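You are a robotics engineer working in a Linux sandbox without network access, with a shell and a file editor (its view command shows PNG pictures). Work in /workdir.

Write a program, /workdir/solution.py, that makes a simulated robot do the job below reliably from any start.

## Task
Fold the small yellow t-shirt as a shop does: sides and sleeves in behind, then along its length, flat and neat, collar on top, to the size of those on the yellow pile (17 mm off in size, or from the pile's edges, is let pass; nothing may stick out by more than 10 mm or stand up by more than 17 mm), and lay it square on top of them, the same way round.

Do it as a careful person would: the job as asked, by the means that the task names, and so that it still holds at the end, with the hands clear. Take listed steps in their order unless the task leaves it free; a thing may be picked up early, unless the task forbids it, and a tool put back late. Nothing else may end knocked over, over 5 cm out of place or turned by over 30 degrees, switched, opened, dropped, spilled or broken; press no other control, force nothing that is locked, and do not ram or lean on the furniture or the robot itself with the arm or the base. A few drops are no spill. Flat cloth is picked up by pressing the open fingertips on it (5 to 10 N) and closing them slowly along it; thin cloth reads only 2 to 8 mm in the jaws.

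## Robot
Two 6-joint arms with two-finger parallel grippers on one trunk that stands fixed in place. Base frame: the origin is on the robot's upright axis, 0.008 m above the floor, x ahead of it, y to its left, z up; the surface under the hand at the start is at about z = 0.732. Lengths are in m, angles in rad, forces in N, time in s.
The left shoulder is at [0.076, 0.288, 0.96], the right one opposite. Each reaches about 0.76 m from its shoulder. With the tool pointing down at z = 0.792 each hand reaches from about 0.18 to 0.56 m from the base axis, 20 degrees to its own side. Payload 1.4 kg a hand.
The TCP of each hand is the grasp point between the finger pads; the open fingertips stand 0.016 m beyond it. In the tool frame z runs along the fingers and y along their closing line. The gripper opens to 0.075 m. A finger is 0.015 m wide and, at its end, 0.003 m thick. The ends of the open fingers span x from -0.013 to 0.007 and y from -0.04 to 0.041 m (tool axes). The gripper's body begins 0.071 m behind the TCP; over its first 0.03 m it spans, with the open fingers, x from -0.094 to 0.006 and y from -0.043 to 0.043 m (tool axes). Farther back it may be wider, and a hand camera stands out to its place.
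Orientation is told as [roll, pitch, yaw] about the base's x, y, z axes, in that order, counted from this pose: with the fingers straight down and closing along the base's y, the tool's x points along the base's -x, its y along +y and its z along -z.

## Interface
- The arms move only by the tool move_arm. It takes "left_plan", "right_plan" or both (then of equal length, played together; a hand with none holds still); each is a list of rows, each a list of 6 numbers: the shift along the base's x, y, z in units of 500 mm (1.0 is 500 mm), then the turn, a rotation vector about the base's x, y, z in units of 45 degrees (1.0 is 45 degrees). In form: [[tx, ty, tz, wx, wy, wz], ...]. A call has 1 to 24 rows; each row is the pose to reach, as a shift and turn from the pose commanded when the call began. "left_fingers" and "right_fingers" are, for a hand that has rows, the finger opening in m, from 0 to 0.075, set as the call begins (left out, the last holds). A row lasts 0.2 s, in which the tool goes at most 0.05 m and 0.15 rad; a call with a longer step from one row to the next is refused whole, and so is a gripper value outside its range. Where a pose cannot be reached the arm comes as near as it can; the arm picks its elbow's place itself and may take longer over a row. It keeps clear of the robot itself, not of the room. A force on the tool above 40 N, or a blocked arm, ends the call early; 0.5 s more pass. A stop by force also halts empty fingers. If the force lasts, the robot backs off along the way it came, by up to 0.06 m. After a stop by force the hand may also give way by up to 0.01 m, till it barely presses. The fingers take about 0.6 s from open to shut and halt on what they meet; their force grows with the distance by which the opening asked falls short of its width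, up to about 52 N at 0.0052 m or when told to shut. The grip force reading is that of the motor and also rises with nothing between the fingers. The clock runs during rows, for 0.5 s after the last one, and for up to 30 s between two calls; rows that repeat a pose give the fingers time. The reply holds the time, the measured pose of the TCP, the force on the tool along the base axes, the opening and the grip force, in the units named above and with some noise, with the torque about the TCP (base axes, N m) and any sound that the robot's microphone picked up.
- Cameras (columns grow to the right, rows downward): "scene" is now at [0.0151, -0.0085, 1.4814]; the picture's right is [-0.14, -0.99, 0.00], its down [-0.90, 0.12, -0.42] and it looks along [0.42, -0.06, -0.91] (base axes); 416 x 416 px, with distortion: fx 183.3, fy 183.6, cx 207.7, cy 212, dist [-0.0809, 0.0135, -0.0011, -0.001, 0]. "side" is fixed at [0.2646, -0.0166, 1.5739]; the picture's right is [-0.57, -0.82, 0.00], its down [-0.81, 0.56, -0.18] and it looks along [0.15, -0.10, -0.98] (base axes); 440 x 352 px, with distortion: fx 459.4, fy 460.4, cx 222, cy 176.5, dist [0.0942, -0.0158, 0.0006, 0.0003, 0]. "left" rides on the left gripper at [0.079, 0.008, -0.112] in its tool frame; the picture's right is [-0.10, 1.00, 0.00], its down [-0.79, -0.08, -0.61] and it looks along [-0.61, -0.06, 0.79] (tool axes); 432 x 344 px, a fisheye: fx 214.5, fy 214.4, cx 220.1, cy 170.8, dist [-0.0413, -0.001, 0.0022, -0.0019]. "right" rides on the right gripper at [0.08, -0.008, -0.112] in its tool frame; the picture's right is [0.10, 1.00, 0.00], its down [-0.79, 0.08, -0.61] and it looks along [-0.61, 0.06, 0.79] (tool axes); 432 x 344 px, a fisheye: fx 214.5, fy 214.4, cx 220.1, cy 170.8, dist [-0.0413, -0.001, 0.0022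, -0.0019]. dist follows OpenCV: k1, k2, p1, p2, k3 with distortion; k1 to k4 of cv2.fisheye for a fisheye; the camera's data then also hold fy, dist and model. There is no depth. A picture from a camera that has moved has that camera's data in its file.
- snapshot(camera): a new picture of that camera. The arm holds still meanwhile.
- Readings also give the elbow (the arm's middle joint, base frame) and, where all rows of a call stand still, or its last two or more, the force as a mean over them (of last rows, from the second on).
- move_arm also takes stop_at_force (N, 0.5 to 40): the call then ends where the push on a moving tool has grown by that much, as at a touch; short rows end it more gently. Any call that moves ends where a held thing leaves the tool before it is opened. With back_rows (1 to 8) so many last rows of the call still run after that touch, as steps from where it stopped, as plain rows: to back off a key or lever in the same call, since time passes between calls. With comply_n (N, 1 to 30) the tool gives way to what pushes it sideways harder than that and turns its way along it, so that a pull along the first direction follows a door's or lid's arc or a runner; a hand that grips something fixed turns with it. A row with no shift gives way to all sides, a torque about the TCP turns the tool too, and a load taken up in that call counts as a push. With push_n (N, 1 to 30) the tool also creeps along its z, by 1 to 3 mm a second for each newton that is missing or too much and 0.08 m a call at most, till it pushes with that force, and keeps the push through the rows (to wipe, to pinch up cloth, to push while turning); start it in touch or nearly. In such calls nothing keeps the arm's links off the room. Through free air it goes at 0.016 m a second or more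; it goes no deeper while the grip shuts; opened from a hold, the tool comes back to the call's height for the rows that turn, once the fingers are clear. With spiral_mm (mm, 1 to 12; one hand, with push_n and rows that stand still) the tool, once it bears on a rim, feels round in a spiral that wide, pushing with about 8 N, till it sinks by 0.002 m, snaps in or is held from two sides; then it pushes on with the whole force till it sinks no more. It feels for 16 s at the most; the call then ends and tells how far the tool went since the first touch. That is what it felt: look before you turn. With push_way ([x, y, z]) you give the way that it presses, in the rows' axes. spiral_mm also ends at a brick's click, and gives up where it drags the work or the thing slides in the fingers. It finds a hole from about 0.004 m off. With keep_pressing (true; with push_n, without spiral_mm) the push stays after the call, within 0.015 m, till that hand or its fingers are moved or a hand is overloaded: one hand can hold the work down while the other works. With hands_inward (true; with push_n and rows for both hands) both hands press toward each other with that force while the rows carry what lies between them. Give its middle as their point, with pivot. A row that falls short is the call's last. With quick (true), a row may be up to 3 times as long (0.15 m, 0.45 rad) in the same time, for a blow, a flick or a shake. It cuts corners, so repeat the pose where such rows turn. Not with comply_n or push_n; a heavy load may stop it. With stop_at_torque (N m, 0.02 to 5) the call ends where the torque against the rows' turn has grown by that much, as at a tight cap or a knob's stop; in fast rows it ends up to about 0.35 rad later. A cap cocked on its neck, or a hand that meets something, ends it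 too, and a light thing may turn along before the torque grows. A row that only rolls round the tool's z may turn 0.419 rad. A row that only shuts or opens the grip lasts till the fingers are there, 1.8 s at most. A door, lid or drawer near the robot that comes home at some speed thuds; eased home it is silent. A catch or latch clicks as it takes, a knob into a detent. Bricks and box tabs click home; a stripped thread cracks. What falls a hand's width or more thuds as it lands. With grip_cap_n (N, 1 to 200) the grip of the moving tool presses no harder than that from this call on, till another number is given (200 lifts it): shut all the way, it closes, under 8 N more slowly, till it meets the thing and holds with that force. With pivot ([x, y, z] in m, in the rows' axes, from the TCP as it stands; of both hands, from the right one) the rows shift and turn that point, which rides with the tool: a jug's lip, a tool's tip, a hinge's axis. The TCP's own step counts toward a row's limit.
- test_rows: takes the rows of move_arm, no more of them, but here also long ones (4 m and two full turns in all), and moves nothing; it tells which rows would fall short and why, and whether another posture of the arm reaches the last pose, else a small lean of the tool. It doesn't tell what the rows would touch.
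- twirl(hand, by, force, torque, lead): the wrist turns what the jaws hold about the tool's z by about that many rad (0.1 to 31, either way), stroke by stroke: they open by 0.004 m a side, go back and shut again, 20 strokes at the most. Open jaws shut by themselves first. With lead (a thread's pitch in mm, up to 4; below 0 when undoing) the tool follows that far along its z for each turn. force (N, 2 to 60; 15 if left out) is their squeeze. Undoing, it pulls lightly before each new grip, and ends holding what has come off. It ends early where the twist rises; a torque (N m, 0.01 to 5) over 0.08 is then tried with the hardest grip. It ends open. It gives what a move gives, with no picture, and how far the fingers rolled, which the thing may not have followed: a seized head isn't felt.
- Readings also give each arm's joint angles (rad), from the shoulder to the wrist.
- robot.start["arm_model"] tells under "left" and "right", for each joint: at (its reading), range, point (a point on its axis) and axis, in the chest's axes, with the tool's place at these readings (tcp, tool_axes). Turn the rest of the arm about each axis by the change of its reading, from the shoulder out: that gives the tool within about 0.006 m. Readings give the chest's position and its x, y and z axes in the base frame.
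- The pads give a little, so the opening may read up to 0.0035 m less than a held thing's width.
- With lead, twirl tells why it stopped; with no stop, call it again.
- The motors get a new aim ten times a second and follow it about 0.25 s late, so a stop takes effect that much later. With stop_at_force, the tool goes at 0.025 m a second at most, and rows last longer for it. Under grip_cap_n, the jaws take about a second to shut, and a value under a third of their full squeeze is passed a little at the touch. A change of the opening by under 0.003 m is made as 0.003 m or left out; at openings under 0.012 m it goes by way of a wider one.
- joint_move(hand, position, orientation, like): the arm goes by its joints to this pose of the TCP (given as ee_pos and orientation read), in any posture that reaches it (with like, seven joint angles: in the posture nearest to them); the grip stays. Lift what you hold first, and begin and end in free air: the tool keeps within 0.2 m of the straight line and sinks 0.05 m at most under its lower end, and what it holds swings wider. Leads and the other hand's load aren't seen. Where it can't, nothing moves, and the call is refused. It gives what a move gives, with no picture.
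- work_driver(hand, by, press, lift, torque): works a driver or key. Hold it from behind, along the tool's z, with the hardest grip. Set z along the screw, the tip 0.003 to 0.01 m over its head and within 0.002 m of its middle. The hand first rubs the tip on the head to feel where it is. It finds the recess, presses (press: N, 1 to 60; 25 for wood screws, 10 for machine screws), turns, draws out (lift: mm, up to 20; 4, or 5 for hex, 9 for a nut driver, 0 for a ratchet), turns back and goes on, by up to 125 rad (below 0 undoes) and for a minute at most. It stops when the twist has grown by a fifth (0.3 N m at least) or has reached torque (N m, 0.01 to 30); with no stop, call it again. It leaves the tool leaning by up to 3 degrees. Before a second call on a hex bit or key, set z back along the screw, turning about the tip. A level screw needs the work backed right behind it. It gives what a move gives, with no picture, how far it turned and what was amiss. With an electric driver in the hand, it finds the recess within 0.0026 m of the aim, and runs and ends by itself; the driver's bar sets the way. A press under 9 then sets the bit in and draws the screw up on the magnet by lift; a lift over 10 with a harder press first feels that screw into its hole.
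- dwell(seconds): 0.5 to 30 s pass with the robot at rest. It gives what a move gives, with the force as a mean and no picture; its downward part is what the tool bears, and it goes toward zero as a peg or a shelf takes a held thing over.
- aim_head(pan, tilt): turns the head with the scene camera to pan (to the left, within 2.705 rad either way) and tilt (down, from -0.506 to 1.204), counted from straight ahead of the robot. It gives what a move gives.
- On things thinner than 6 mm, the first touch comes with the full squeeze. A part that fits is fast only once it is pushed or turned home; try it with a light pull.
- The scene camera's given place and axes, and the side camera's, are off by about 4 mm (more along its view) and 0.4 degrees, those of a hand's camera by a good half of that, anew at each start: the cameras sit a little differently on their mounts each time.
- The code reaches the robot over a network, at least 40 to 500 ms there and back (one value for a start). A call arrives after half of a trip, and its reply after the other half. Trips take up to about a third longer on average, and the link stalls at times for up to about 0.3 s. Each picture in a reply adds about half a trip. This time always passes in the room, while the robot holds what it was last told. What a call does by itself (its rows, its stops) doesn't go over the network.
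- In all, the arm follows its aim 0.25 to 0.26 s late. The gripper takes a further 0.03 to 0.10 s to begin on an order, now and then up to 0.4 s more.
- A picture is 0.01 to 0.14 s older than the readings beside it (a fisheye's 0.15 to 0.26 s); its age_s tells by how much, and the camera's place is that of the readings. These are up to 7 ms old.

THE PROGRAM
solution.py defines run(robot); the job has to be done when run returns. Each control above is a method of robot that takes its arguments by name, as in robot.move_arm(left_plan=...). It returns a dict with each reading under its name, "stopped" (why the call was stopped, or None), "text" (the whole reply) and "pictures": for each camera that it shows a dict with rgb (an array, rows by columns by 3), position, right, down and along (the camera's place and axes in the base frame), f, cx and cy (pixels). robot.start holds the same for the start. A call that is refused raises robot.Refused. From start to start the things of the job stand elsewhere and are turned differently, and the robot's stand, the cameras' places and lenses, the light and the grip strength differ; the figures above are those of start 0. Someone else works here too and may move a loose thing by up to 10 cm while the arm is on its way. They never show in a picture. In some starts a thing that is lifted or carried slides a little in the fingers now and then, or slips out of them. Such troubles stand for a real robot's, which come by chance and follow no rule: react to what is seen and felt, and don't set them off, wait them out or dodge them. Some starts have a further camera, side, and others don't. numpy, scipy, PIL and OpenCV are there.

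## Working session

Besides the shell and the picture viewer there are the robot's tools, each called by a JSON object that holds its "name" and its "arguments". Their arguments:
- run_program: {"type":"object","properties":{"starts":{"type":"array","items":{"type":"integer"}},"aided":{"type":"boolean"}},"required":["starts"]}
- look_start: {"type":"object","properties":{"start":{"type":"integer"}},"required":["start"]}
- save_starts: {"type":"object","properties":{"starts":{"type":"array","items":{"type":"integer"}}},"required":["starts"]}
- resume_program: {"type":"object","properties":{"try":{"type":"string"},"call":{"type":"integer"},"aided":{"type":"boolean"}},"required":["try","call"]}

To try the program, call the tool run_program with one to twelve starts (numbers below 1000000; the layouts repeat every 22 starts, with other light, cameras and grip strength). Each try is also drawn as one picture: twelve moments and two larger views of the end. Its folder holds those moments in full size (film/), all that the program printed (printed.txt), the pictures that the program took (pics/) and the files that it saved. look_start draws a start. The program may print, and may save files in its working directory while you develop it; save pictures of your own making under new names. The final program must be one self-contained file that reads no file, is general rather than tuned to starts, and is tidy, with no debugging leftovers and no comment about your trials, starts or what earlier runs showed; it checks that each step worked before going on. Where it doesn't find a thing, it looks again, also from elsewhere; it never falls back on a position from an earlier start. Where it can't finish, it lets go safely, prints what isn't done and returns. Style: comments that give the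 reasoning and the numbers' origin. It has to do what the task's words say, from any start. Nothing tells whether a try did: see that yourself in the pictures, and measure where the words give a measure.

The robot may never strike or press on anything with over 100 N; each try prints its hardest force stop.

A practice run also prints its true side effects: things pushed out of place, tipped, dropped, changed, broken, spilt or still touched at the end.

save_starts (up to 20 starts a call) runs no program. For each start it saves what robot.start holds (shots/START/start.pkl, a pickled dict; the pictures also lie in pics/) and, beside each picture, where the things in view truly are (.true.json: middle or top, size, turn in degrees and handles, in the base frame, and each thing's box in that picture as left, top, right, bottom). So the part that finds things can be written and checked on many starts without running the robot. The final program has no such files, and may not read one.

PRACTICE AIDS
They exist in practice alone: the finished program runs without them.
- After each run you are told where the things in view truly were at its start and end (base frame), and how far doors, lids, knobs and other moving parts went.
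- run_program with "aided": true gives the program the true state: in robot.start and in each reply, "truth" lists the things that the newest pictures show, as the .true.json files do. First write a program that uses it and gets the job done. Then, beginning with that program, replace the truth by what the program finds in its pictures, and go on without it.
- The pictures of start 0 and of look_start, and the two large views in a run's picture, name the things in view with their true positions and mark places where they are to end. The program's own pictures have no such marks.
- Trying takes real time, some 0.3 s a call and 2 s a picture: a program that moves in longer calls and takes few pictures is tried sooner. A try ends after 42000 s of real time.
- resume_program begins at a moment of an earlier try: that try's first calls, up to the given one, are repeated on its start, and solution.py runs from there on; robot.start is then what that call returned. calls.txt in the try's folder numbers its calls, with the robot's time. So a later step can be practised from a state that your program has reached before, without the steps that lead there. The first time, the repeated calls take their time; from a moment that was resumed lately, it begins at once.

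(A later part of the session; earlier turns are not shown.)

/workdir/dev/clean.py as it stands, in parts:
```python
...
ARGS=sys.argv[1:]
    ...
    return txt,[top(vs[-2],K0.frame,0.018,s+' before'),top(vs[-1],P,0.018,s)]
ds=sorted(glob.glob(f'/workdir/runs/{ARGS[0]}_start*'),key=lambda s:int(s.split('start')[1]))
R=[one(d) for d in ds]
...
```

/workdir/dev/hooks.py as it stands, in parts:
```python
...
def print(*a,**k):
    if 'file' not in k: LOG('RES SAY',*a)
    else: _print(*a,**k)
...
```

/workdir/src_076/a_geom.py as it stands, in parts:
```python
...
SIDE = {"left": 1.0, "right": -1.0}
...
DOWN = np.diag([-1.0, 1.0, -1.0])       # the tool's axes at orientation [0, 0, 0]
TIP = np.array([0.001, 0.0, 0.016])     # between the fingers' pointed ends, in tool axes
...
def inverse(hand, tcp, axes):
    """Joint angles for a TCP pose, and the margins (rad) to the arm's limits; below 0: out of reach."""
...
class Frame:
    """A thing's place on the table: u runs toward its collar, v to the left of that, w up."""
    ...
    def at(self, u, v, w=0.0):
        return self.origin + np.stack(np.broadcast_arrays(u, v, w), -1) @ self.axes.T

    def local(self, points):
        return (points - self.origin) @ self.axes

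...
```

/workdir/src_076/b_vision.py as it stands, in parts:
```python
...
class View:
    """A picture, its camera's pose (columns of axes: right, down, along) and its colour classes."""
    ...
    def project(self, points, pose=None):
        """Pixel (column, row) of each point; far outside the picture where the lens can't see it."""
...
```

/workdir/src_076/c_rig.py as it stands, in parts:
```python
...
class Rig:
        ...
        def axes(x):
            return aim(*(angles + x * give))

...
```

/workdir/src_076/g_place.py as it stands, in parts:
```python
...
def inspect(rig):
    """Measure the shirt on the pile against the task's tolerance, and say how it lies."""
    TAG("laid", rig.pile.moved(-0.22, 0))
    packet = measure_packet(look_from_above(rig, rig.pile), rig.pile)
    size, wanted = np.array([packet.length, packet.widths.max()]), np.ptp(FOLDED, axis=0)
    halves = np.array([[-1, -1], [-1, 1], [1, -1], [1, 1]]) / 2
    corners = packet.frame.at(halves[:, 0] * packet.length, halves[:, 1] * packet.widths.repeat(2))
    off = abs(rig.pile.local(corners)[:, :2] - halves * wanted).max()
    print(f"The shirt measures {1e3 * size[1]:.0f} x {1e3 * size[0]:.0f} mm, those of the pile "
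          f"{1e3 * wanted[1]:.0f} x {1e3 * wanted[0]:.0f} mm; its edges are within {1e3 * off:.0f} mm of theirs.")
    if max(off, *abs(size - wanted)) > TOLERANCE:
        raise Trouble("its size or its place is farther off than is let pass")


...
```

{"name": "run_program", "arguments": {"starts": [13,35,776767,15,37,6,28,9,5,19,16,4], "aided": true}}

```text
start 13: the program ran to its end; ended at 304 s after 168 calls; force stops 0; side effects: none; picture: runs/078_start13/film.png
truly, at the start (base frame, m): small yellow t-shirt middle [0.483, -0.062, 0.75], its own corners (two of the hem, then the upper outer ends) [[0.211, -0.15, 0.75], [0.313, 0.167, 0.75], [0.669, 0.144, 0.751], [0.515, -0.337, 0.751]], the middle of its top edge [0.676, -0.124, 0.75], 100% lying open; folded yellow t-shirt middle [0.396, -0.555, 0.779], turned -128.0 degrees; folded yellow t-shirt middle [0.405, -0.553, 0.758], turned -131.0 degrees
truly, at the end (base frame, m): small yellow t-shirt middle [0.393, -0.547, 0.802], its own corners (two of the hem, then the upper outer ends) [[0.481, -0.577, 0.796], [0.422, -0.631, 0.795], [0.445, -0.528, 0.799], [0.401, -0.619, 0.812]], the middle of its top edge [0.483, -0.609, 0.791], 26% lying open; folded yellow t-shirt middle [0.396, -0.555, 0.779], turned -128.0 degrees; folded yellow t-shirt middle [0.405, -0.553, 0.758], turned -131.0 degrees

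start 35: the program ran to its end; ended at 334 s after 178 calls; force stops 0; side effects: none; picture: runs/078_start35/film.png
truly, at the start (base frame, m): small yellow t-shirt middle [0.483, -0.062, 0.75], its own corners (two of the hem, then the upper outer ends) [[0.211, -0.15, 0.749], [0.313, 0.167, 0.749], [0.669, 0.144, 0.75], [0.515, -0.337, 0.75]], the middle of its top edge [0.676, -0.124, 0.749], 100% lying open; folded yellow t-shirt middle [0.396, -0.555, 0.778], turned -128.0 degrees; folded yellow t-shirt middle [0.405, -0.553, 0.757], turned -131.0 degrees
truly, at the end (base frame, m): small yellow t-shirt middle [0.391, -0.556, 0.802], its own corners (two of the hem, then the upper outer ends) [[0.488, -0.566, 0.794], [0.439, -0.632, 0.794], [0.414, -0.533, 0.797], [0.406, -0.617, 0.807]], the middle of its top edge [0.478, -0.62, 0.791], 27% lying open; folded yellow t-shirt middle [0.396, -0.555, 0.778], turned -129.0 degrees; folded yellow t-shirt middle [0.405, -0.553, 0.757], turned -131.0 degrees

start 776767: the program ran to its end; ended at 279 s after 179 calls; force stops 0; side effects: none; picture: runs/078_start776767/film.png
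truly, at the start (base frame, m): small yellow t-shirt middle [0.483, -0.062, 0.734], its own corners (two of the hem, then the upper outer ends) [[0.211, -0.15, 0.733], [0.313, 0.167, 0.734], [0.669, 0.144, 0.734], [0.515, -0.337, 0.734]], the middle of its top edge [0.676, -0.124, 0.733], 100% lying open; folded yellow t-shirt middle [0.396, -0.555, 0.763], turned -128.0 degrees; folded yellow t-shirt middle [0.405, -0.553, 0.742], turned -131.0 degrees
truly, at the end (base frame, m): small yellow t-shirt middle [0.389, -0.548, 0.785], its own corners (two of the hem, then the upper outer ends) [[0.475, -0.584, 0.781], [0.407, -0.628, 0.779], [0.388, -0.542, 0.778], [0.407, -0.609, 0.791]], the middle of its top edge [0.48, -0.618, 0.775], 30% lying open; folded yellow t-shirt middle [0.396, -0.555, 0.763], turned -128.0 degrees; folded yellow t-shirt middle [0.405, -0.553, 0.742], turned -131.0 degrees

start 15: the program ran to its end; ended at 286 s after 174 calls; force stops 0; side effects: none; picture: runs/078_start15/film.png
truly, at the start (base frame, m): small yellow t-shirt middle [0.507, -0.111, 0.736], its own corners (two of the hem, then the upper outer ends) [[0.248, -0.232, 0.735], [0.31, 0.096, 0.735], [0.667, 0.115, 0.736], [0.572, -0.381, 0.736]], the middle of its top edge [0.706, -0.149, 0.735], 100% lying open; folded yellow t-shirt middle [0.356, -0.585, 0.764], turned -126.0 degrees; folded yellow t-shirt middle [0.365, -0.582, 0.743], turned -129.0 degrees
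truly, at the end (base frame, m): small yellow t-shirt middle [0.349, -0.579, 0.787], its own corners (two of the hem, then the upper outer ends) [[0.431, -0.612, 0.784], [0.361, -0.675, 0.779], [0.36, -0.563, 0.783], [0.366, -0.635, 0.788]], the middle of its top edge [0.448, -0.644, 0.777], 28% lying open; folded yellow t-shirt middle [0.356, -0.585, 0.764], turned -126.0 degrees; folded yellow t-shirt middle [0.365, -0.582, 0.743], turned -129.0 degrees

start 37: the program ran to its end; ended at 296 s after 173 calls; force stops 0; side effects: none; picture: runs/078_start37/film.png
truly, at the start (base frame, m): small yellow t-shirt middle [0.507, -0.111, 0.739], its own corners (two of the hem, then the upper outer ends) [[0.248, -0.232, 0.738], [0.31, 0.096, 0.739], [0.667, 0.115, 0.739], [0.572, -0.381, 0.739]], the middle of its top edge [0.706, -0.149, 0.738], 100% lying open; folded yellow t-shirt middle [0.356, -0.585, 0.768], turned -126.0 degrees; folded yellow t-shirt middle [0.365, -0.582, 0.746], turned -129.0 degrees
truly, at the end (base frame, m): small yellow t-shirt middle [0.349, -0.58, 0.79], its own corners (two of the hem, then the upper outer ends) [[0.423, -0.614, 0.784], [0.361, -0.676, 0.783], [0.372, -0.561, 0.787], [0.374, -0.634, 0.788]], the middle of its top edge [0.442, -0.648, 0.78], 28% lying open; folded yellow t-shirt middle [0.356, -0.585, 0.768], turned -126.0 degrees; folded yellow t-shirt middle [0.365, -0.582, 0.746], turned -129.0 degrees

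start 6: the program ran to its end; ended at 329 s after 185 calls; force stops 0; side effects: none; picture: runs/078_start6/film.png
truly, at the start (base frame, m): small yellow t-shirt middle [0.57, 0.146, 0.737], its own corners (two of the hem, then the upper outer ends) [[0.367, -0.055, 0.736], [0.315, 0.274, 0.737], [0.643, 0.413, 0.737], [0.722, -0.085, 0.737]], the middle of its top edge [0.77, 0.178, 0.736], 100% lying open
truly, at the end (base frame, m): small yellow t-shirt middle [0.557, -0.319, 0.788], its own corners (two of the hem, then the upper outer ends) [[0.63, -0.26, 0.782], [0.638, -0.346, 0.781], [0.563, -0.317, 0.781], [0.618, -0.341, 0.793]], the middle of its top edge [0.665, -0.274, 0.778], 28% lying open

start 28: the program ran to its end; ended at 321 s after 183 calls; force stops 0; side effects: none; picture: runs/078_start28/film.png
truly, at the start (base frame, m): small yellow t-shirt middle [0.57, 0.146, 0.752], its own corners (two of the hem, then the upper outer ends) [[0.367, -0.055, 0.751], [0.315, 0.274, 0.751], [0.643, 0.413, 0.752], [0.722, -0.085, 0.752]], the middle of its top edge [0.77, 0.178, 0.751], 100% lying open
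truly, at the end (base frame, m): small yellow t-shirt middle [0.561, -0.313, 0.804], its own corners (two of the hem, then the upper outer ends) [[0.629, -0.23, 0.796], [0.657, -0.326, 0.795], [0.552, -0.273, 0.803], [0.61, -0.335, 0.807]], the middle of its top edge [0.66, -0.272, 0.799], 26% lying open

start 9: the program ran to its end; ended at 235 s after 142 calls; force stops 0; side effects: none; picture: runs/078_start9/film.png
truly, at the start (base frame, m): small yellow t-shirt middle [0.408, 0.053, 0.738], its own corners (two of the hem, then the upper outer ends) [[0.171, -0.105, 0.737], [0.183, 0.227, 0.737], [0.532, 0.301, 0.738], [0.513, -0.203, 0.738]], the middle of its top edge [0.611, 0.045, 0.737], 100% lying open; folded yellow t-shirt middle [0.388, -0.402, 0.766], turned -98.0 degrees; folded yellow t-shirt middle [0.398, -0.404, 0.745], turned -101.0 degrees
truly, at the end (base frame, m): small yellow t-shirt middle [0.383, -0.401, 0.79], its own corners (two of the hem, then the upper outer ends) [[0.475, -0.382, 0.784], [0.448, -0.461, 0.781], [0.393, -0.375, 0.784], [0.423, -0.447, 0.797]], the middle of its top edge [0.492, -0.417, 0.779], 26% lying open; folded yellow t-shirt middle [0.388, -0.402, 0.766], turned -98.0 degrees; folded yellow t-shirt middle [0.398, -0.404, 0.745], turned -101.0 degrees

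start 5: the program ran to its end; ended at 269 s after 152 calls; force stops 0; side effects: none; picture: runs/078_start5/film.png
truly, at the start (base frame, m): small yellow t-shirt middle [0.449, -0.039, 0.747], its own corners (two of the hem, then the upper outer ends) [[0.208, -0.193, 0.746], [0.226, 0.139, 0.746], [0.576, 0.207, 0.747], [0.55, -0.297, 0.747]], the middle of its top edge [0.651, -0.05, 0.746], 100% lying open; folded yellow t-shirt middle [0.436, -0.504, 0.775], turned -74.0 degrees; folded yellow t-shirt middle [0.446, -0.493, 0.754], turned -77.0 degrees
truly, at the end (base frame, m): small yellow t-shirt middle [0.425, -0.508, 0.799], its own corners (two of the hem, then the upper outer ends) [[0.495, -0.449, 0.792], [0.512, -0.524, 0.791], [0.424, -0.492, 0.79], [0.485, -0.533, 0.803]], the middle of its top edge [0.533, -0.475, 0.788], 27% lying open; folded yellow t-shirt middle [0.436, -0.504, 0.775], turned -74.0 degrees; folded yellow t-shirt middle [0.446, -0.493, 0.754], turned -77.0 degrees

start 19: the program ran to its end; ended at 287 s after 159 calls; force stops 0; side effects: none; picture: runs/078_start19/film.png
truly, at the start (base frame, m): small yellow t-shirt middle [0.449, -0.004, 0.744], its own corners (two of the hem, then the upper outer ends) [[0.207, -0.155, 0.743], [0.229, 0.178, 0.744], [0.58, 0.24, 0.744], [0.546, -0.263, 0.744]], the middle of its top edge [0.651, -0.017, 0.743], 100% lying open
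truly, at the end (base frame, m): small yellow t-shirt middle [0.34, -0.482, 0.796], its own corners (two of the hem, then the upper outer ends) [[0.432, -0.478, 0.788], [0.382, -0.554, 0.788], [0.373, -0.457, 0.794], [0.358, -0.534, 0.797]], the middle of its top edge [0.437, -0.546, 0.783], 28% lying open; folded yellow t-shirt middle [0.341, -0.482, 0.773], turned -123.0 degrees; folded yellow t-shirt middle [0.351, -0.478, 0.752], turned -126.0 degrees

start 16: the program ran to its end; ended at 221 s after 145 calls; force stops 0; side effects: none; picture: runs/078_start16/film.png
truly, at the start (base frame, m): small yellow t-shirt middle [0.437, 0.082, 0.738], its own corners (two of the hem, then the upper outer ends) [[0.175, -0.031, 0.738], [0.246, 0.295, 0.738], [0.603, 0.304, 0.739], [0.495, -0.189, 0.739]], the middle of its top edge [0.635, 0.039, 0.737], 100% lying open; folded yellow t-shirt middle [0.365, -0.341, 0.767], turned -96.0 degrees; folded yellow t-shirt middle [0.375, -0.345, 0.746], turned -99.0 degrees
truly, at the end (base frame, m): small yellow t-shirt middle [0.359, -0.338, 0.79], its own corners (two of the hem, then the upper outer ends) [[0.445, -0.307, 0.783], [0.431, -0.391, 0.783], [0.381, -0.302, 0.788], [0.405, -0.383, 0.8]], the middle of its top edge [0.468, -0.351, 0.78], 27% lying open; folded yellow t-shirt middle [0.365, -0.341, 0.767], turned -96.0 degrees; folded yellow t-shirt middle [0.375, -0.345, 0.746], turned -99.0 degrees

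start 4: the program ran to its end; ended at 242 s after 150 calls; force stops 0; side effects: none; picture: runs/078_start4/film.png
truly, at the start (base frame, m): small yellow t-shirt middle [0.431, -0.02, 0.745], its own corners (two of the hem, then the upper outer ends) [[0.196, -0.182, 0.744], [0.203, 0.151, 0.744], [0.55, 0.229, 0.744], [0.54, -0.275, 0.745]], the middle of its top edge [0.634, -0.025, 0.744], 100% lying open; folded yellow t-shirt middle [0.369, -0.49, 0.773], turned -87.0 degrees; folded yellow t-shirt middle [0.381, -0.483, 0.752], turned -90.0 degrees
truly, at the end (base frame, m): small yellow t-shirt middle [0.358, -0.49, 0.796], its own corners (two of the hem, then the upper outer ends) [[0.44, -0.466, 0.793], [0.43, -0.544, 0.789], [0.367, -0.472, 0.79], [0.413, -0.532, 0.805]], the middle of its top edge [0.473, -0.488, 0.785], 27% lying open; folded yellow t-shirt middle [0.369, -0.491, 0.773], turned -87.0 degrees; folded yellow t-shirt middle [0.381, -0.483, 0.752], turned -90.0 degrees
```

```bash
cd /workdir; for d in runs/078_start*; do echo == $d; grep -h "RES \(true\|fold\|packet\|SAY\|FAIL\)" $d/log.txt | sed 's/RES //; s/The shirt measures//; s/those of the pile 181 x 218 mm; its edges are//' | tr '\n' '|' | cut -c1-700; echo; done; cat dev/s18.py
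```

```text
== runs/078_start13
true0 [-2 -27 10 58 401 -4]|true [-23 -26 -7 58 -14 -10]|fold -1.3 1.6 [-23 -7]|packet 220 [172 190] [14 17] 0.1 em [-7 3]|packet 216 [168 185] [1 1] 1.3 em [-10 -1]|SAY  185 x 216 mm,  within 8 mm of theirs.|SAY Done.|

== runs/078_start15
true0 [-1 -22 9 76 403 3]|true [-24 -17 -3 81 -15 -9]|fold 1.9 3.4 [-24 -3]|packet 231 [177 191] [3 2] -0.6 em [-5 3]|packet 224 [170 189] [2 0] 2.3 em [-6 -4]|SAY  189 x 224 mm,  within 10 mm of theirs.|SAY Done.|

== runs/078_start16
true0 [5 -49 5 46 410 2]|true [-32 -41 -18 53 -36 -8]|fold 11.1 3.6 [-32 -18]|packet 216 [171 184] [2 5] 0.0 em [-4 2]|packet 214 [169 190] [0 1] 1.3 em [-5 -2]|SAY  190 x 214 mm,  within 8 mm of theirs.|SAY Done.|

== runs/078_start19
true0 [5 -52 3 44 405 6]|true [-20 -52 -16 44 -41 -4]|fold 7.0 2.3 [-20 -16]|packet 222 [169 182] [-1 6] 0.4 em [-2 -1]|packet 219 [174 188] [8 -3] -0.9 em [-3 -4]|SAY  188 x 219 mm,  within 10 mm of theirs.|SAY Done.|

== runs/078_start28
true0 [8 -67 4 45 408 10]|true [-36 -56 -22 55 -47 -8]|fold 8.6 3.8 [-36 -22]|packet 219 [177 190] [3 5] -2.7 em [-15 -2]|packet 213 [169 190] [-4 -1] 0.8 em [-15 -3]|SAY  190 x 213 mm,  within 9 mm of theirs.|SAY Done.|

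== runs/078_start35
true0 [10 -52 1 37 398 10]|true [-31 -43 -31 44 -27 -7]|fold 12.3 5.4 [-31 -31]|SAY The fold is out of place; laying the upper half over again.|true0 [8 -50 1 39 386 10]|true [-5 -51 -11 39 -7 -10]|fold -7.3 0.8 [-5 -11]|packet 213 [172 194] [0 4] -0.4 em [-5 3]|packet 214 [182 186] [6 -2] 3.2 em [-8 -2]|SAY  186 x 214 mm,  within 13 mm of theirs.|SAY Done.|

== runs/078_start37
true0 [2 -24 9 71 405 4]|true [-29 -15 -11 78 -31 -6]|fold 10.2 4.5 [-29 -11]|packet 225 [172 198] [-1 3] -0.7 em [-3 2]|packet 222 [169 196] [0 0] 1.0 em [-6 -2]|SAY  196 x 222 mm,  within 9 mm of theirs.|SAY Done.|

== runs/078_start4
true0 [-3 -32 4 61 411 10]|true [-19 -23 -10 61 -36 -3]|fold 1.6 -0.2 [-19 -10]|packet 227 [168 186] [-2 6] 0.3 em [-2 -2]|packet 219 [168 188] [-2 -1] 0.4 em [-4 -6]|SAY  188 x 219 mm,  within 8 mm of theirs.|SAY Done.|

== runs/078_start5
true0 [1 -37 2 42 409 3]|true [-26 -39 -24 39 -30 -9]|fold 11.6 -1.4 [-26 -24]|packet 219 [172 185] [0 7] 0.1 em [-6 2]|packet 218 [173 195] [-1 -4] 0.4 em [-9 0]|SAY  195 x 218 mm,  within 10 mm of theirs.|SAY Done.|

== runs/078_start6
true0 [-4 -39 6 65 408 5]|true [-22 -34 -4 69 -33 -10]|fold 0.2 2.1 [-22 -4]|packet 230 [173 200] [8 2] -2.8 em [-5 2]|packet 226 [165 193] [-4 -4] -2.0 em [-7 -1]|SAY  193 x 226 mm,  within 15 mm of theirs.|SAY Done.|

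== runs/078_start776767
true0 [-1 -31 8 53 402 5]|true [-25 -24 -8 58 -43 -12]|fold 2.1 5.6 [-25 -8]|SAY The fold is out of place; laying the upper half over again.|true0 [-1 -30 9 53 394 3]|true [-18 -29 -1 54 -44 -12]|fold -0.3 4.7 [-18 -1]|packet 227 [184 208] [18 17] 1.1 em [-2 4]|packet 223 [180 203] [1 -2] -0.2 em [-3 2]|SAY  203 x 223 mm,  within 13 mm of theirs.|FAIL <run_path>.Trouble: its size or its place is farther off than is let pass | run:1578 inspect:1556|SAY Not done: laying the shirt square on the pile (its size or its place is farther off than is let pass).|

== runs/078_start9
true0 [-1 -37 3 56 401 5]|true [-28 -32 -15 59 -41 -3]|fold 6.3 3.1 [-28 -15]|packet 215 [173 187] [-2 5] -0.9 em [-3 1]|packet 214 [170 194] [1 -2] -0.5 em [-5 0]|SAY  194 x 214 mm,  within 10 mm of theirs.|SAY Done.|

"""end views of a DEV run in the pile's frame (program's own), with silhouettes"""
import sys

src=open('/workdir/dev/clean.py').read().split("ds=sorted")[0]; exec(src)
def sil(v,F,h):
    g=np.stack(np.meshgrid(*[np.arange(-150,151)*1e-3]*2,indexing='ij'),-1)
    m=np.nan_to_num(v.sample(v.yellow,v.project(F.at(g[...,0],g[...,1],h))),nan=-1)>0
    m=cv2.morphologyEx(np.uint8(m),cv2.MORPH_OPEN,np.ones((4,4),np.uint8))
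    n,lab,st,_=cv2.connectedComponentsWithStats(m); return g[lab==1+st[1:,4].argmax()]*1e3
ims=[]
for s in ARGS[1:]:
    d=pickle.load(open(sorted(glob.glob(f'/workdir/runs/{ARGS[0]}_start{s}/v*right_laid.pkl'))[-1],'rb'))
    v=View(d['pic']); v.pose=d['pose']; P=Frame(*d['frame']).moved(0.22,0)
    b=sil(v,P,0.016); print(s,np.sort(cv2.minAreaRect(np.float32(b))[1]).round(),'over fold,right,collar,left',np.concatenate([[-108,-90]-b.min(0),b.max(0)-[108,90]]).round())
    ims.append(top(v,P,0.016,s))
ims+=[ims[0]*0]*(-len(ims)%6)
Image.fromarray(np.vstack([np.hstack(ims[k:k+6]) for k in range(0,len(ims),6)])).save('/tmp/a.png')
```

```bash
cd /workdir; python3 dev/s18.py 078 13 35 776767 15 37 6 28 9 5 19 16 4; cp /tmp/a.png /tmp/a1.png; grep -h "RES strip" runs/078_start*/log.txt | head -40; ls runs/078_start776767/*.pkl | xargs -n1 basename | tr '\n' ' '; cat > /tmp/m.py <<'E'
import sys
sys.argv=['x']
src=open('/workdir/dev/clean.py').read().split("ds=sorted")[0]; exec(src)
rows=[]
for s in (776767,35,5):
    ims=[]
    for f in sorted(glob.glob(f'/workdir/runs/078_start{s}/v*bite.pkl'))[:2]:
        d=pickle.load(open(f,'rb')); a=d['pic']['rgb'][90:290,70:370].astype(np.float32); a*=200/np.percentile(a[...,0],90); ims.append(cv2.resize(a.clip(0,255).astype(np.uint8),None,fx=2,fy=2,interpolation=2))
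    rows.append(np.vstack(ims))
Image.fromarray(np.hstack(rows)).save('/tmp/a.png')
E
python3 /tmp/m.py
```

```text
13 [187. 221.] over fold,right,collar,left [ 1. -1.  5.  8.]
35 [190. 220.] over fold,right,collar,left [-6.  7. 11.  7.]
776767 [200. 227.] over fold,right,collar,left [ 5. 11.  6.  9.]
15 [189. 231.] over fold,right,collar,left [ 2.  2. 12. 10.]
37 [196. 226.] over fold,right,collar,left [ 4.  5.  6. 11.]
6 [192. 230.] over fold,right,collar,left [11. 11.  3.  1.]
28 [190. 216.] over fold,right,collar,left [ 3.  4. -3.  6.]
9 [193. 218.] over fold,right,collar,left [-2.  7.  4.  6.]
5 [195. 222.] over fold,right,collar,left [4. 9. 2. 6.]
19 [188. 223.] over fold,right,collar,left [-5.  7. 12.  1.]
16 [192. 218.] over fold,right,collar,left [ 0.  1.  3. 10.]
4 [189. 223.] over fold,right,collar,left [4. 4. 3. 5.]
RES strip [165 173] [84 83 83 86 89] [82 83 84 85 87]
RES strip [166 172] [83 83 84 85 87] [85 83 84 86 88]
RES strip [171 170] [86 86 83 85 87] [86 85 84 86 85]
RES strip [173 169] [88 85 85 86 84] [89 87 83 85 87]
RES strip [166 171] [84 84 82 85 87] [82 84 84 85 86]
RES strip [169 170] [87 84 83 85 86] [84 84 85 85 85]
RES strip [170 170] [91 84 83 86 86] [84 86 85 85 85]
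RES strip [166 173] [88 85 83 87 88] [82 84 85 86 87]
RES strip [165 172] [83 84 81 88 88] [80 84 86 85 85]
RES strip [155 177] [81 79 80 87 92] [75 80 86 86 85]
RES strip [158 176] [79 81 84 86 87] [79 82 81 87 89]
RES strip [165 173] [85 83 82 86 89] [82 84 84 86 88]
RES strip [164 174] [83 83 84 86 87] [85 82 83 86 88]
RES strip [171 167] [87 84 84 83 85] [86 84 85 83 84]
RES strip [168 171] [86 84 82 85 86] [84 84 84 85 85]
RES strip [168 172] [87 84 83 85 86] [85 84 85 86 85]
RES strip [171 169] [87 85 83 86 86] [86 85 84 85 85]
RES strip [167 171] [107 94 66 85 88] [73 81 88 86 83]
RES strip [167 177] [88 84 84 88 89] [84 85 86 87 88]
RES strip [170 176] [89 86 86 88 88] [86 87 85 88 90]
RES strip [168 170] [86 84 82 86 87] [83 85 85 85 84]
v01_scene_pile.pkl v02_right_pile.pkl v03_scene_side.pkl v04_scene_side.pkl v05_scene_side.pkl v06_scene_side.pkl v07_right_side.pkl v08_scene_side.pkl v09_scene_side.pkl v10_scene_side.pkl v11_scene_side2.pkl v12_scene_side2.pkl v13_left_side2.pkl v14_scene_side2.pkl v15_scene_side2.pkl v16_scene_side2.pkl v17_scene_strip.pkl v18_scene_len.pkl v19_scene_strip.pkl v20_scene_len.pkl v21_left_bite.pkl v22_right_bite.pkl v23_scene_len.pkl v24_scene_cend.pkl v25_scene_cend.pkl v26_scene_cend.pkl v27_scene_turn.pkl v28_scene_turn.pkl v29_scene_turn.pkl v30_scene_turn.pkl v31_scene_turn.pkl v32_scene_turn.pkl v33_scene_pile2.pkl v34_right_pile2.pkl v35_right_packet.pkl v36_scene_packet.pkl v37_scene_packet.pkl v38_right_drag.pkl v39_scene_drag.pkl v40_right_drag.pkl v41_scene_drag.pkl v42_right_drag.pkl v43_scene_drag.pkl v44_right_drag.pkl v45_scene_drag.pkl v46_right_drag.pkl v47_scene_drag.pkl v48_right_drag.pkl v49_scene_drag.pkl v50_right_drag.pkl v51_scene_drag.pkl v52_right_laid.pkl v53_scene_laid.pkl 
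```

View /tmp/a1.png

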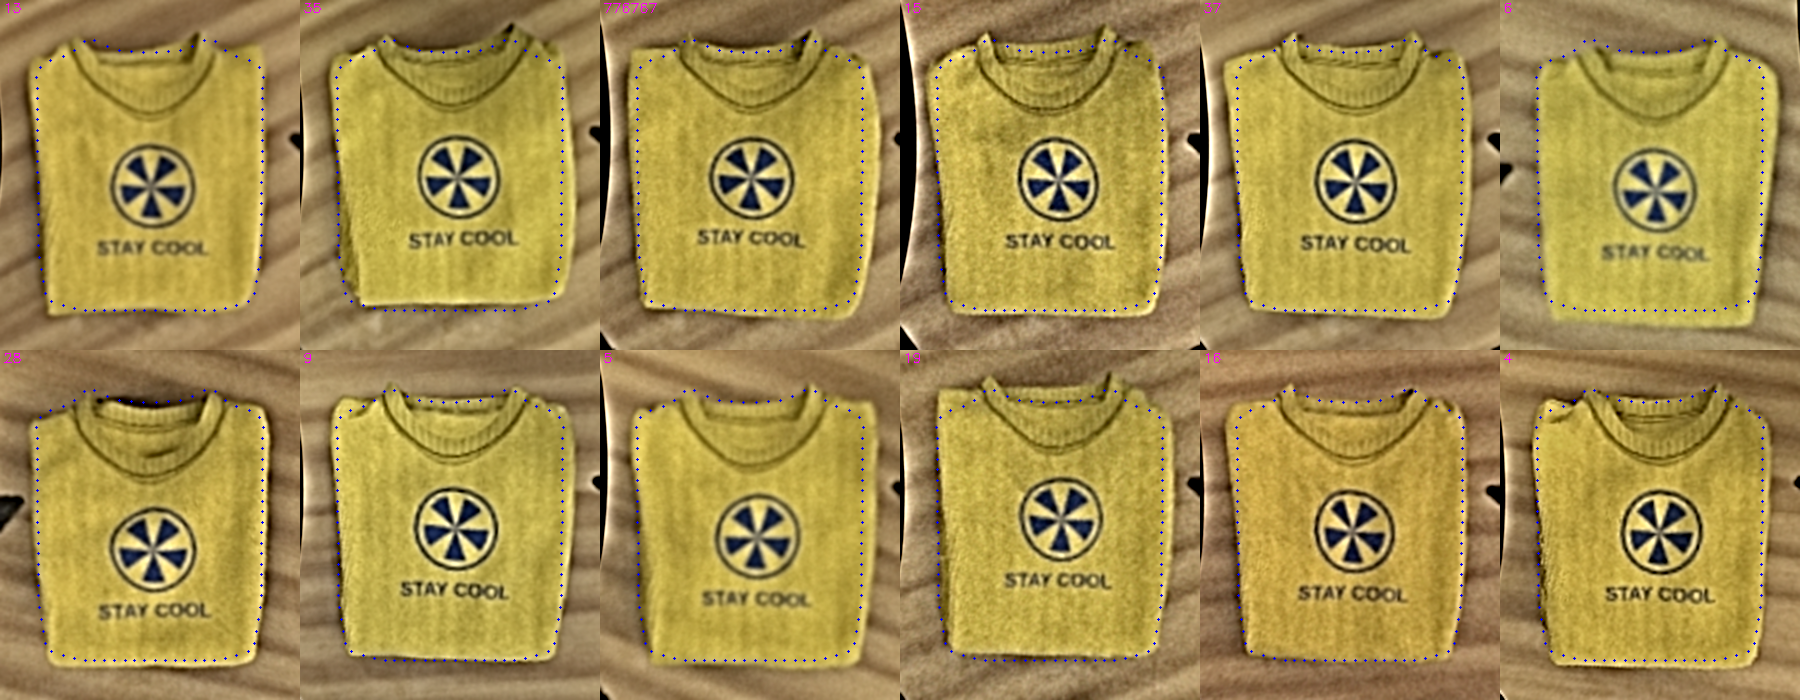

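View /tmp/a.png

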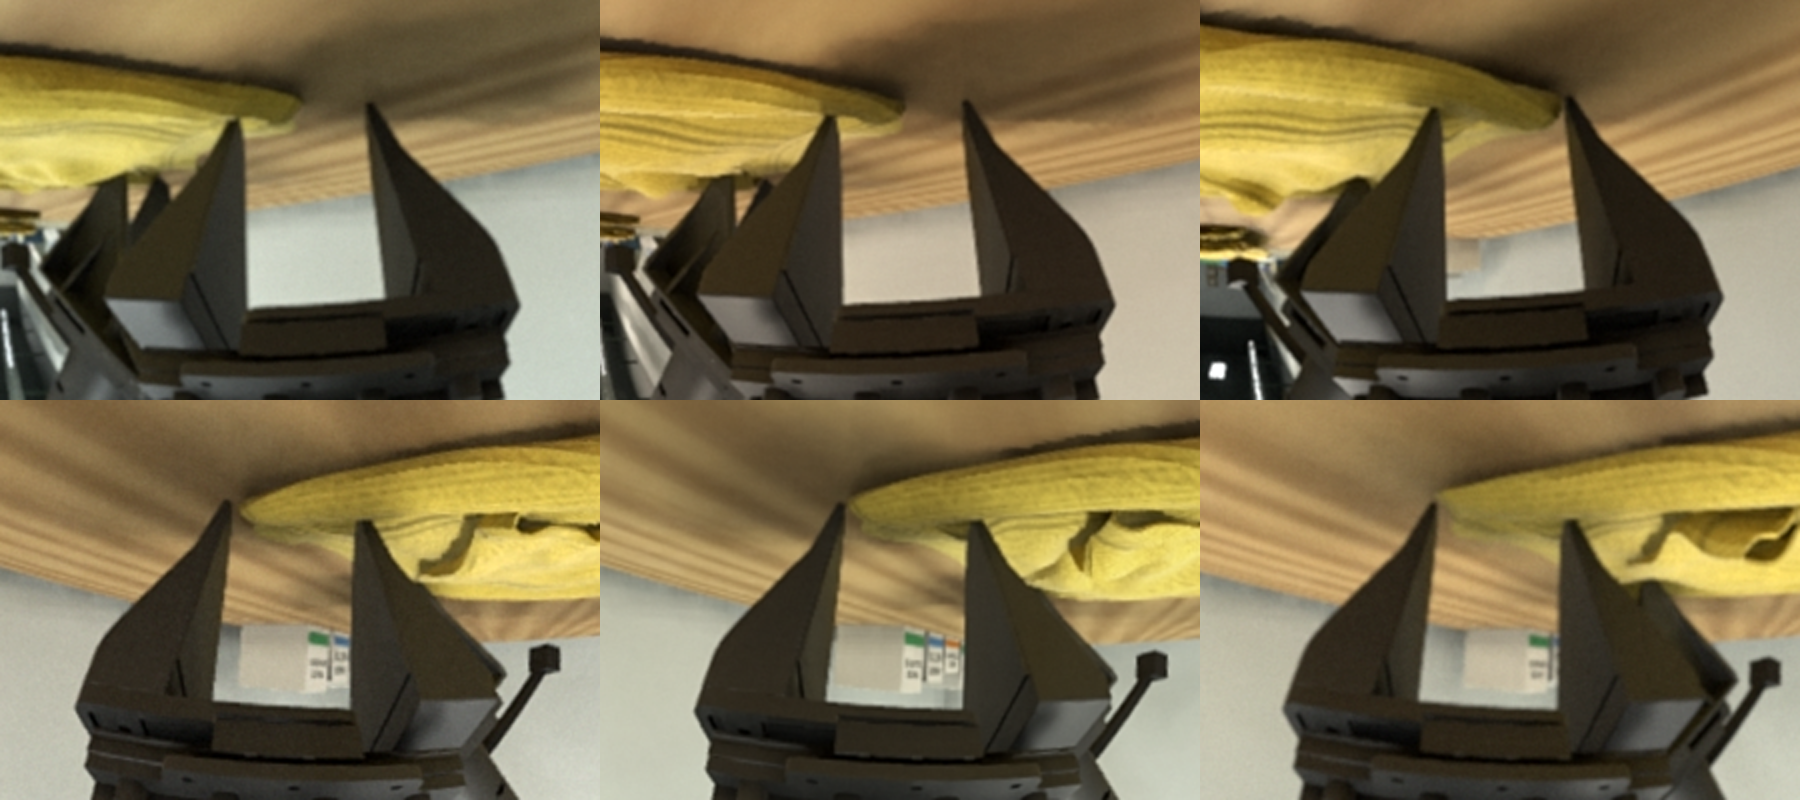

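```bash
cd /workdir; for s in 776767 5; do awk '/RES strip/{buf=""} /^len/{buf=buf $0 "\n"} /RES shoulders/{printf "%s", buf; print; exit}' runs/078_start$s/log.txt | cut -c1-200; done; cat > dev/s34.py <<'E'
"""s34.py RUN: shoulder corner in the jaws, seen against predicted"""
import sys
src=open('/workdir/dev/clean.py').read().split("ds=sorted")[0]; exec(src)
def NOTE(*a): pass
def ld(f):
    d=pickle.load(open(f,'rb')); v=View(d['pic']); v.pose=d['pose']; return v,Frame(*d['frame']),d
cols=[]
for dd in sorted(glob.glob(f'/workdir/runs/{ARGS[0]}_start*')):
    ims=[]
    for f in sorted(glob.glob(dd+'/v*bite.pkl'))[:2]:
        v,F,d=ld(f); h='left' if 'left' in f else 'right'; sg=SIDE[h]
        a=d['pic']['rgb'].astype(np.float32); a*=200/np.percentile(a[100:200,140:300,0],90); a=cv2.resize(a.clip(0,255).astype(np.uint8),None,fx=2,fy=2,interpolation=2)
        for p in v.project(F.at(np.arange(0.436,0.3,-0.01),sg*0.086,0.005)): cv2.circle(a,tuple(np.int32(2*p)),2,(0,0,255),-1)
        a=a[200:380,290:590].copy(); cv2.putText(a,dd.split('start')[1],(3,12),0,0.5,(255,0,255)); ims.append(a)
        tip,ax=d['tips'][h]; print(dd[-8:],h,(F.local(tip)*1e3).round(),np.round(Rotation.from_matrix(F.axes.T@ax@DOWN).as_euler('ZXY'),2),inverse(h,tip-ax@TIP,ax)[0].round(2))
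    cols.append(np.vstack(ims))
cols+=[cols[0]*0]*(-len(cols)%6)
Image.fromarray(np.vstack([np.hstack(cols[k:k+6]) for k in range(0,len(cols),6)])).save('/tmp/a.png')
E
python3 dev/s34.py 078
```

```text
len      t=110.9 rt=481 l tip=[419.3  87.6  73.5] lag=[0.6 0.5 3.6] [0.2 0.1 0.2] F=[-12.4, 2.9, 1.3] gap=44.0 gf=0.0 m=0.09 
len      t=110.9 rt=481 r tip=[419.5 -89.9  72. ] lag=[ 0.6 -3.1  2. ] [ 0.   0.1 -0.2] F=[-7.2, -1.6, 1.3] gap=43.7 gf=0.0 m=0.72 
len      t=112.5 rt=488 l tip=[419.7  69.1  14.9] lag=[1.  2.  2.9] [ 0.2 -0.1  0. ] F=[-7.8, 3.4, 1.9] gap=44.0 gf=0.1 m=0.10 
len      t=112.5 rt=488 r tip=[419.2 -69.8  12.4] lag=[ 0.4 -2.9  0.3] [-0.2  0.1  0. ] F=[-6.5, -1.5, 1.3] gap=43.7 gf=0.1 m=0.72 
len      t=114.1 rt=511 l tip=[423.2  65.6  12.9] lag=[ 4.3 -1.7  0.3] [-0.8 -0.9 -0.1] F=[-3.1, 1.5, 4.8] gap=44.0 gf=0.2 m=0.10 
len      t=114.1 rt=511 r tip=[423.4 -67.1   6.5] lag=[ 4.4 -0.8 -5.4] [ 0.5 -0.9  0.2] F=[-3.7, -1.5, 6.7] gap=43.7 gf=0.1 m=0.72 
len      t=117.0 rt=556 l tip=[425.9  60.6  12.2] lag=[ 6.7 -6.7 -0.9] [-1.8 -1.6 -0.4] F=[-4.3, 1.7, 7.4] gap=2.0 gf=52.0 m=0.09 
len      t=117.0 rt=556 r tip=[426.1 -64.    6.3] lag=[ 7.   1.9 -5.5] [ 1.2 -1.6  0.6] F=[-1.1, -0.5, 8.4] gap=3.4 gf=51.5 m=0.72 
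len      t=118.0 rt=572 l tip=[417.7  66.6  20.7] lag=[-1.1 -0.2 -4.4] [-0.4 -0.   0.2] F=[11.3, -4.0, -3.2] gap=2.0 gf=52.2 m=0.12 
len      t=118.0 rt=572 r tip=[420.5 -68.9  21.6] lag=[ 1.7 -2.2 -3.4] [ 0.1 -0.   0.2] F=[-0.2, 0.8, -1.3] gap=3.4 gf=52.0 m=0.65 
RES shoulders 436 pull 55 [200 -7]
len      t=106.7 rt=486 l tip=[416.7  86.3  70.5] lag=[-2.   1.6  0.5] [ 0.3 -0.1  0. ] F=[-3.7, 1.5, 0.5] gap=43.9 gf=0.1 m=0.38 
len      t=106.7 rt=486 r tip=[419.5 -83.   70.4] lag=[0.8 1.7 0.5] [-0.   0.1 -0.3] F=[-3.8, -0.7, 0.6] gap=43.9 gf=0.1 m=0.46 
len      t=109.0 rt=491 l tip=[416.3  67.3  14. ] lag=[-2.3  2.6  2. ] [ 0.3  0.  -0.2] F=[-7.6, 3.5, 1.9] gap=43.9 gf=0.1 m=0.40 
len      t=109.0 rt=491 r tip=[417.9 -64.9  12.8] lag=[-0.8 -0.1  0.8] [0.1 0.1 0. ] F=[2.2, 0.2, 1.5] gap=43.9 gf=0.1 m=0.48 
len      t=110.9 rt=518 l tip=[419.8  65.2   7.2] lag=[ 0.9  0.5 -4.8] [-0.4 -0.8 -0.1] F=[-1.5, 1.3, 5.6] gap=43.9 gf=0.3 m=0.40 
len      t=110.9 rt=518 r tip=[421.4 -62.1   6.2] lag=[ 2.7  2.4 -5.9] [ 0.7 -0.6  0. ] F=[-4.5, -2.2, 6.6] gap=43.9 gf=0.2 m=0.48 
len      t=118.2 rt=641 l tip=[424.1  60.    6.2] lag=[ 4.8 -4.4 -5.9] [-2.2 -1.7 -0.5] F=[1.3, -0.1, 8.0] gap=3.7 gf=23.3 m=0.40 
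len      t=118.2 rt=641 r tip=[424.9 -57.    5.7] lag=[ 6.2  7.  -6.7] [ 2.  -1.9  0.6] F=[-0.1, -0.9, 7.1] gap=2.7 gf=58.1 m=0.49 
len      t=119.4 rt=660 l tip=[415.7  64.6  19.9] lag=[-3.   0.1 -5.2] [-0.7 -0.  -0. ] F=[-7.6, 2.3, 0.0] gap=3.7 gf=22.9 m=0.34 
len      t=119.4 rt=660 r tip=[417.3 -62.2  23.4] lag=[-1.4  2.5 -1.7] [ 0.6 -0.   0.2] F=[9.6, 3.9, -2.4] gap=2.7 gf=57.9 m=0.42 
RES shoulders 436 pull 60 [195 0]
_start13 left [425.  60.  13.] [-0.9   0.01 -0.76] [-0.37  1.21  0.9   0.36 -0.39  0.46]
_start13 right [423. -62.   7.] [ 0.9  -0.01 -0.67] [ 0.28  1.1   1.11  0.34  0.33 -0.46]
_start15 left [422.  63.   8.] [-0.9   0.01 -0.67] [-0.38  1.22  0.92  0.4  -0.32  0.43]
_start15 right [421. -61.   7.] [ 0.91 -0.   -0.67] [ 0.29  1.13  1.1   0.33  0.36 -0.5 ]
_start16 left [421.  63.   7.] [-0.9   0.   -0.67] [-0.23  1.36  0.63  0.7  -0.5   0.77]
_start16 right [420. -61.   7.] [ 0.9  -0.   -0.66] [ 0.45  1.19  1.    0.3   0.14 -0.19]
_start19 left [420.  62.   8.] [-0.91  0.01 -0.66] [-0.34  1.24  0.85  0.49 -0.36  0.52]
_start19 right [420. -62.   7.] [ 0.9  -0.   -0.66] [ 0.33  1.13  1.06  0.35  0.31 -0.42]
_start28 left [425.  62.   8.] [-0.9  -0.   -0.67] [-0.24  0.99  1.32  0.25 -0.35  0.48]
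_start28 right [423. -64.  10.] [ 0.9  -0.   -0.67] [ 0.43  1.24  0.82  0.49  0.32 -0.45]
_start35 left [422.  67.  12.] [-0.9   0.   -0.71] [-0.38  1.18  0.94  0.39 -0.35  0.44]
_start35 right [424. -63.   6.] [ 0.9  -0.01 -0.67] [ 0.27  1.08  1.14  0.34  0.35 -0.49]
_start37 left [421.  64.   8.] [-0.9   0.   -0.67] [-0.38  1.24  0.87  0.44 -0.32  0.44]
_start37 right [420. -64.   6.] [ 0.9   0.   -0.67] [ 0.28  1.12  1.12  0.33  0.35 -0.49]
8_start4 left [422.  61.   9.] [-0.9   0.01 -0.67] [-0.38  1.28  0.75  0.51 -0.33  0.46]
8_start4 right [420. -61.   8.] [ 0.9  -0.   -0.67] [ 0.29  1.13  1.07  0.36  0.35 -0.48]
8_start5 left [420.  65.   7.] [-0.9   0.01 -0.66] [-0.36  1.19  0.94  0.43 -0.34  0.48]
8_start5 right [421. -62.   6.] [ 0.9  -0.   -0.67] [ 0.31  1.11  1.11  0.33  0.33 -0.45]
8_start6 left [422.  62.   8.] [-0.9   0.   -0.68] [-0.28  0.98  1.42  0.12 -0.26  0.34]
8_start6 right [424. -60.  12.] [ 0.89 -0.01 -0.75] [ 0.39  1.29  0.79  0.44  0.44 -0.55]
rt776767 left [423.  66.  13.] [-0.89  0.01 -0.74] [-0.36  1.22  0.94  0.33 -0.38  0.46]
rt776767 right [423. -67.   6.] [ 0.9  -0.   -0.67] [ 0.27  1.12  1.14  0.29  0.34 -0.47]
8_start9 left [421.  62.   7.] [-0.91  0.01 -0.66] [-0.26  1.07  1.21  0.31 -0.4   0.57]
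8_start9 right [421. -62.   8.] [ 0.9  -0.   -0.67] [ 0.43  1.15  1.06  0.31  0.26 -0.35]
```

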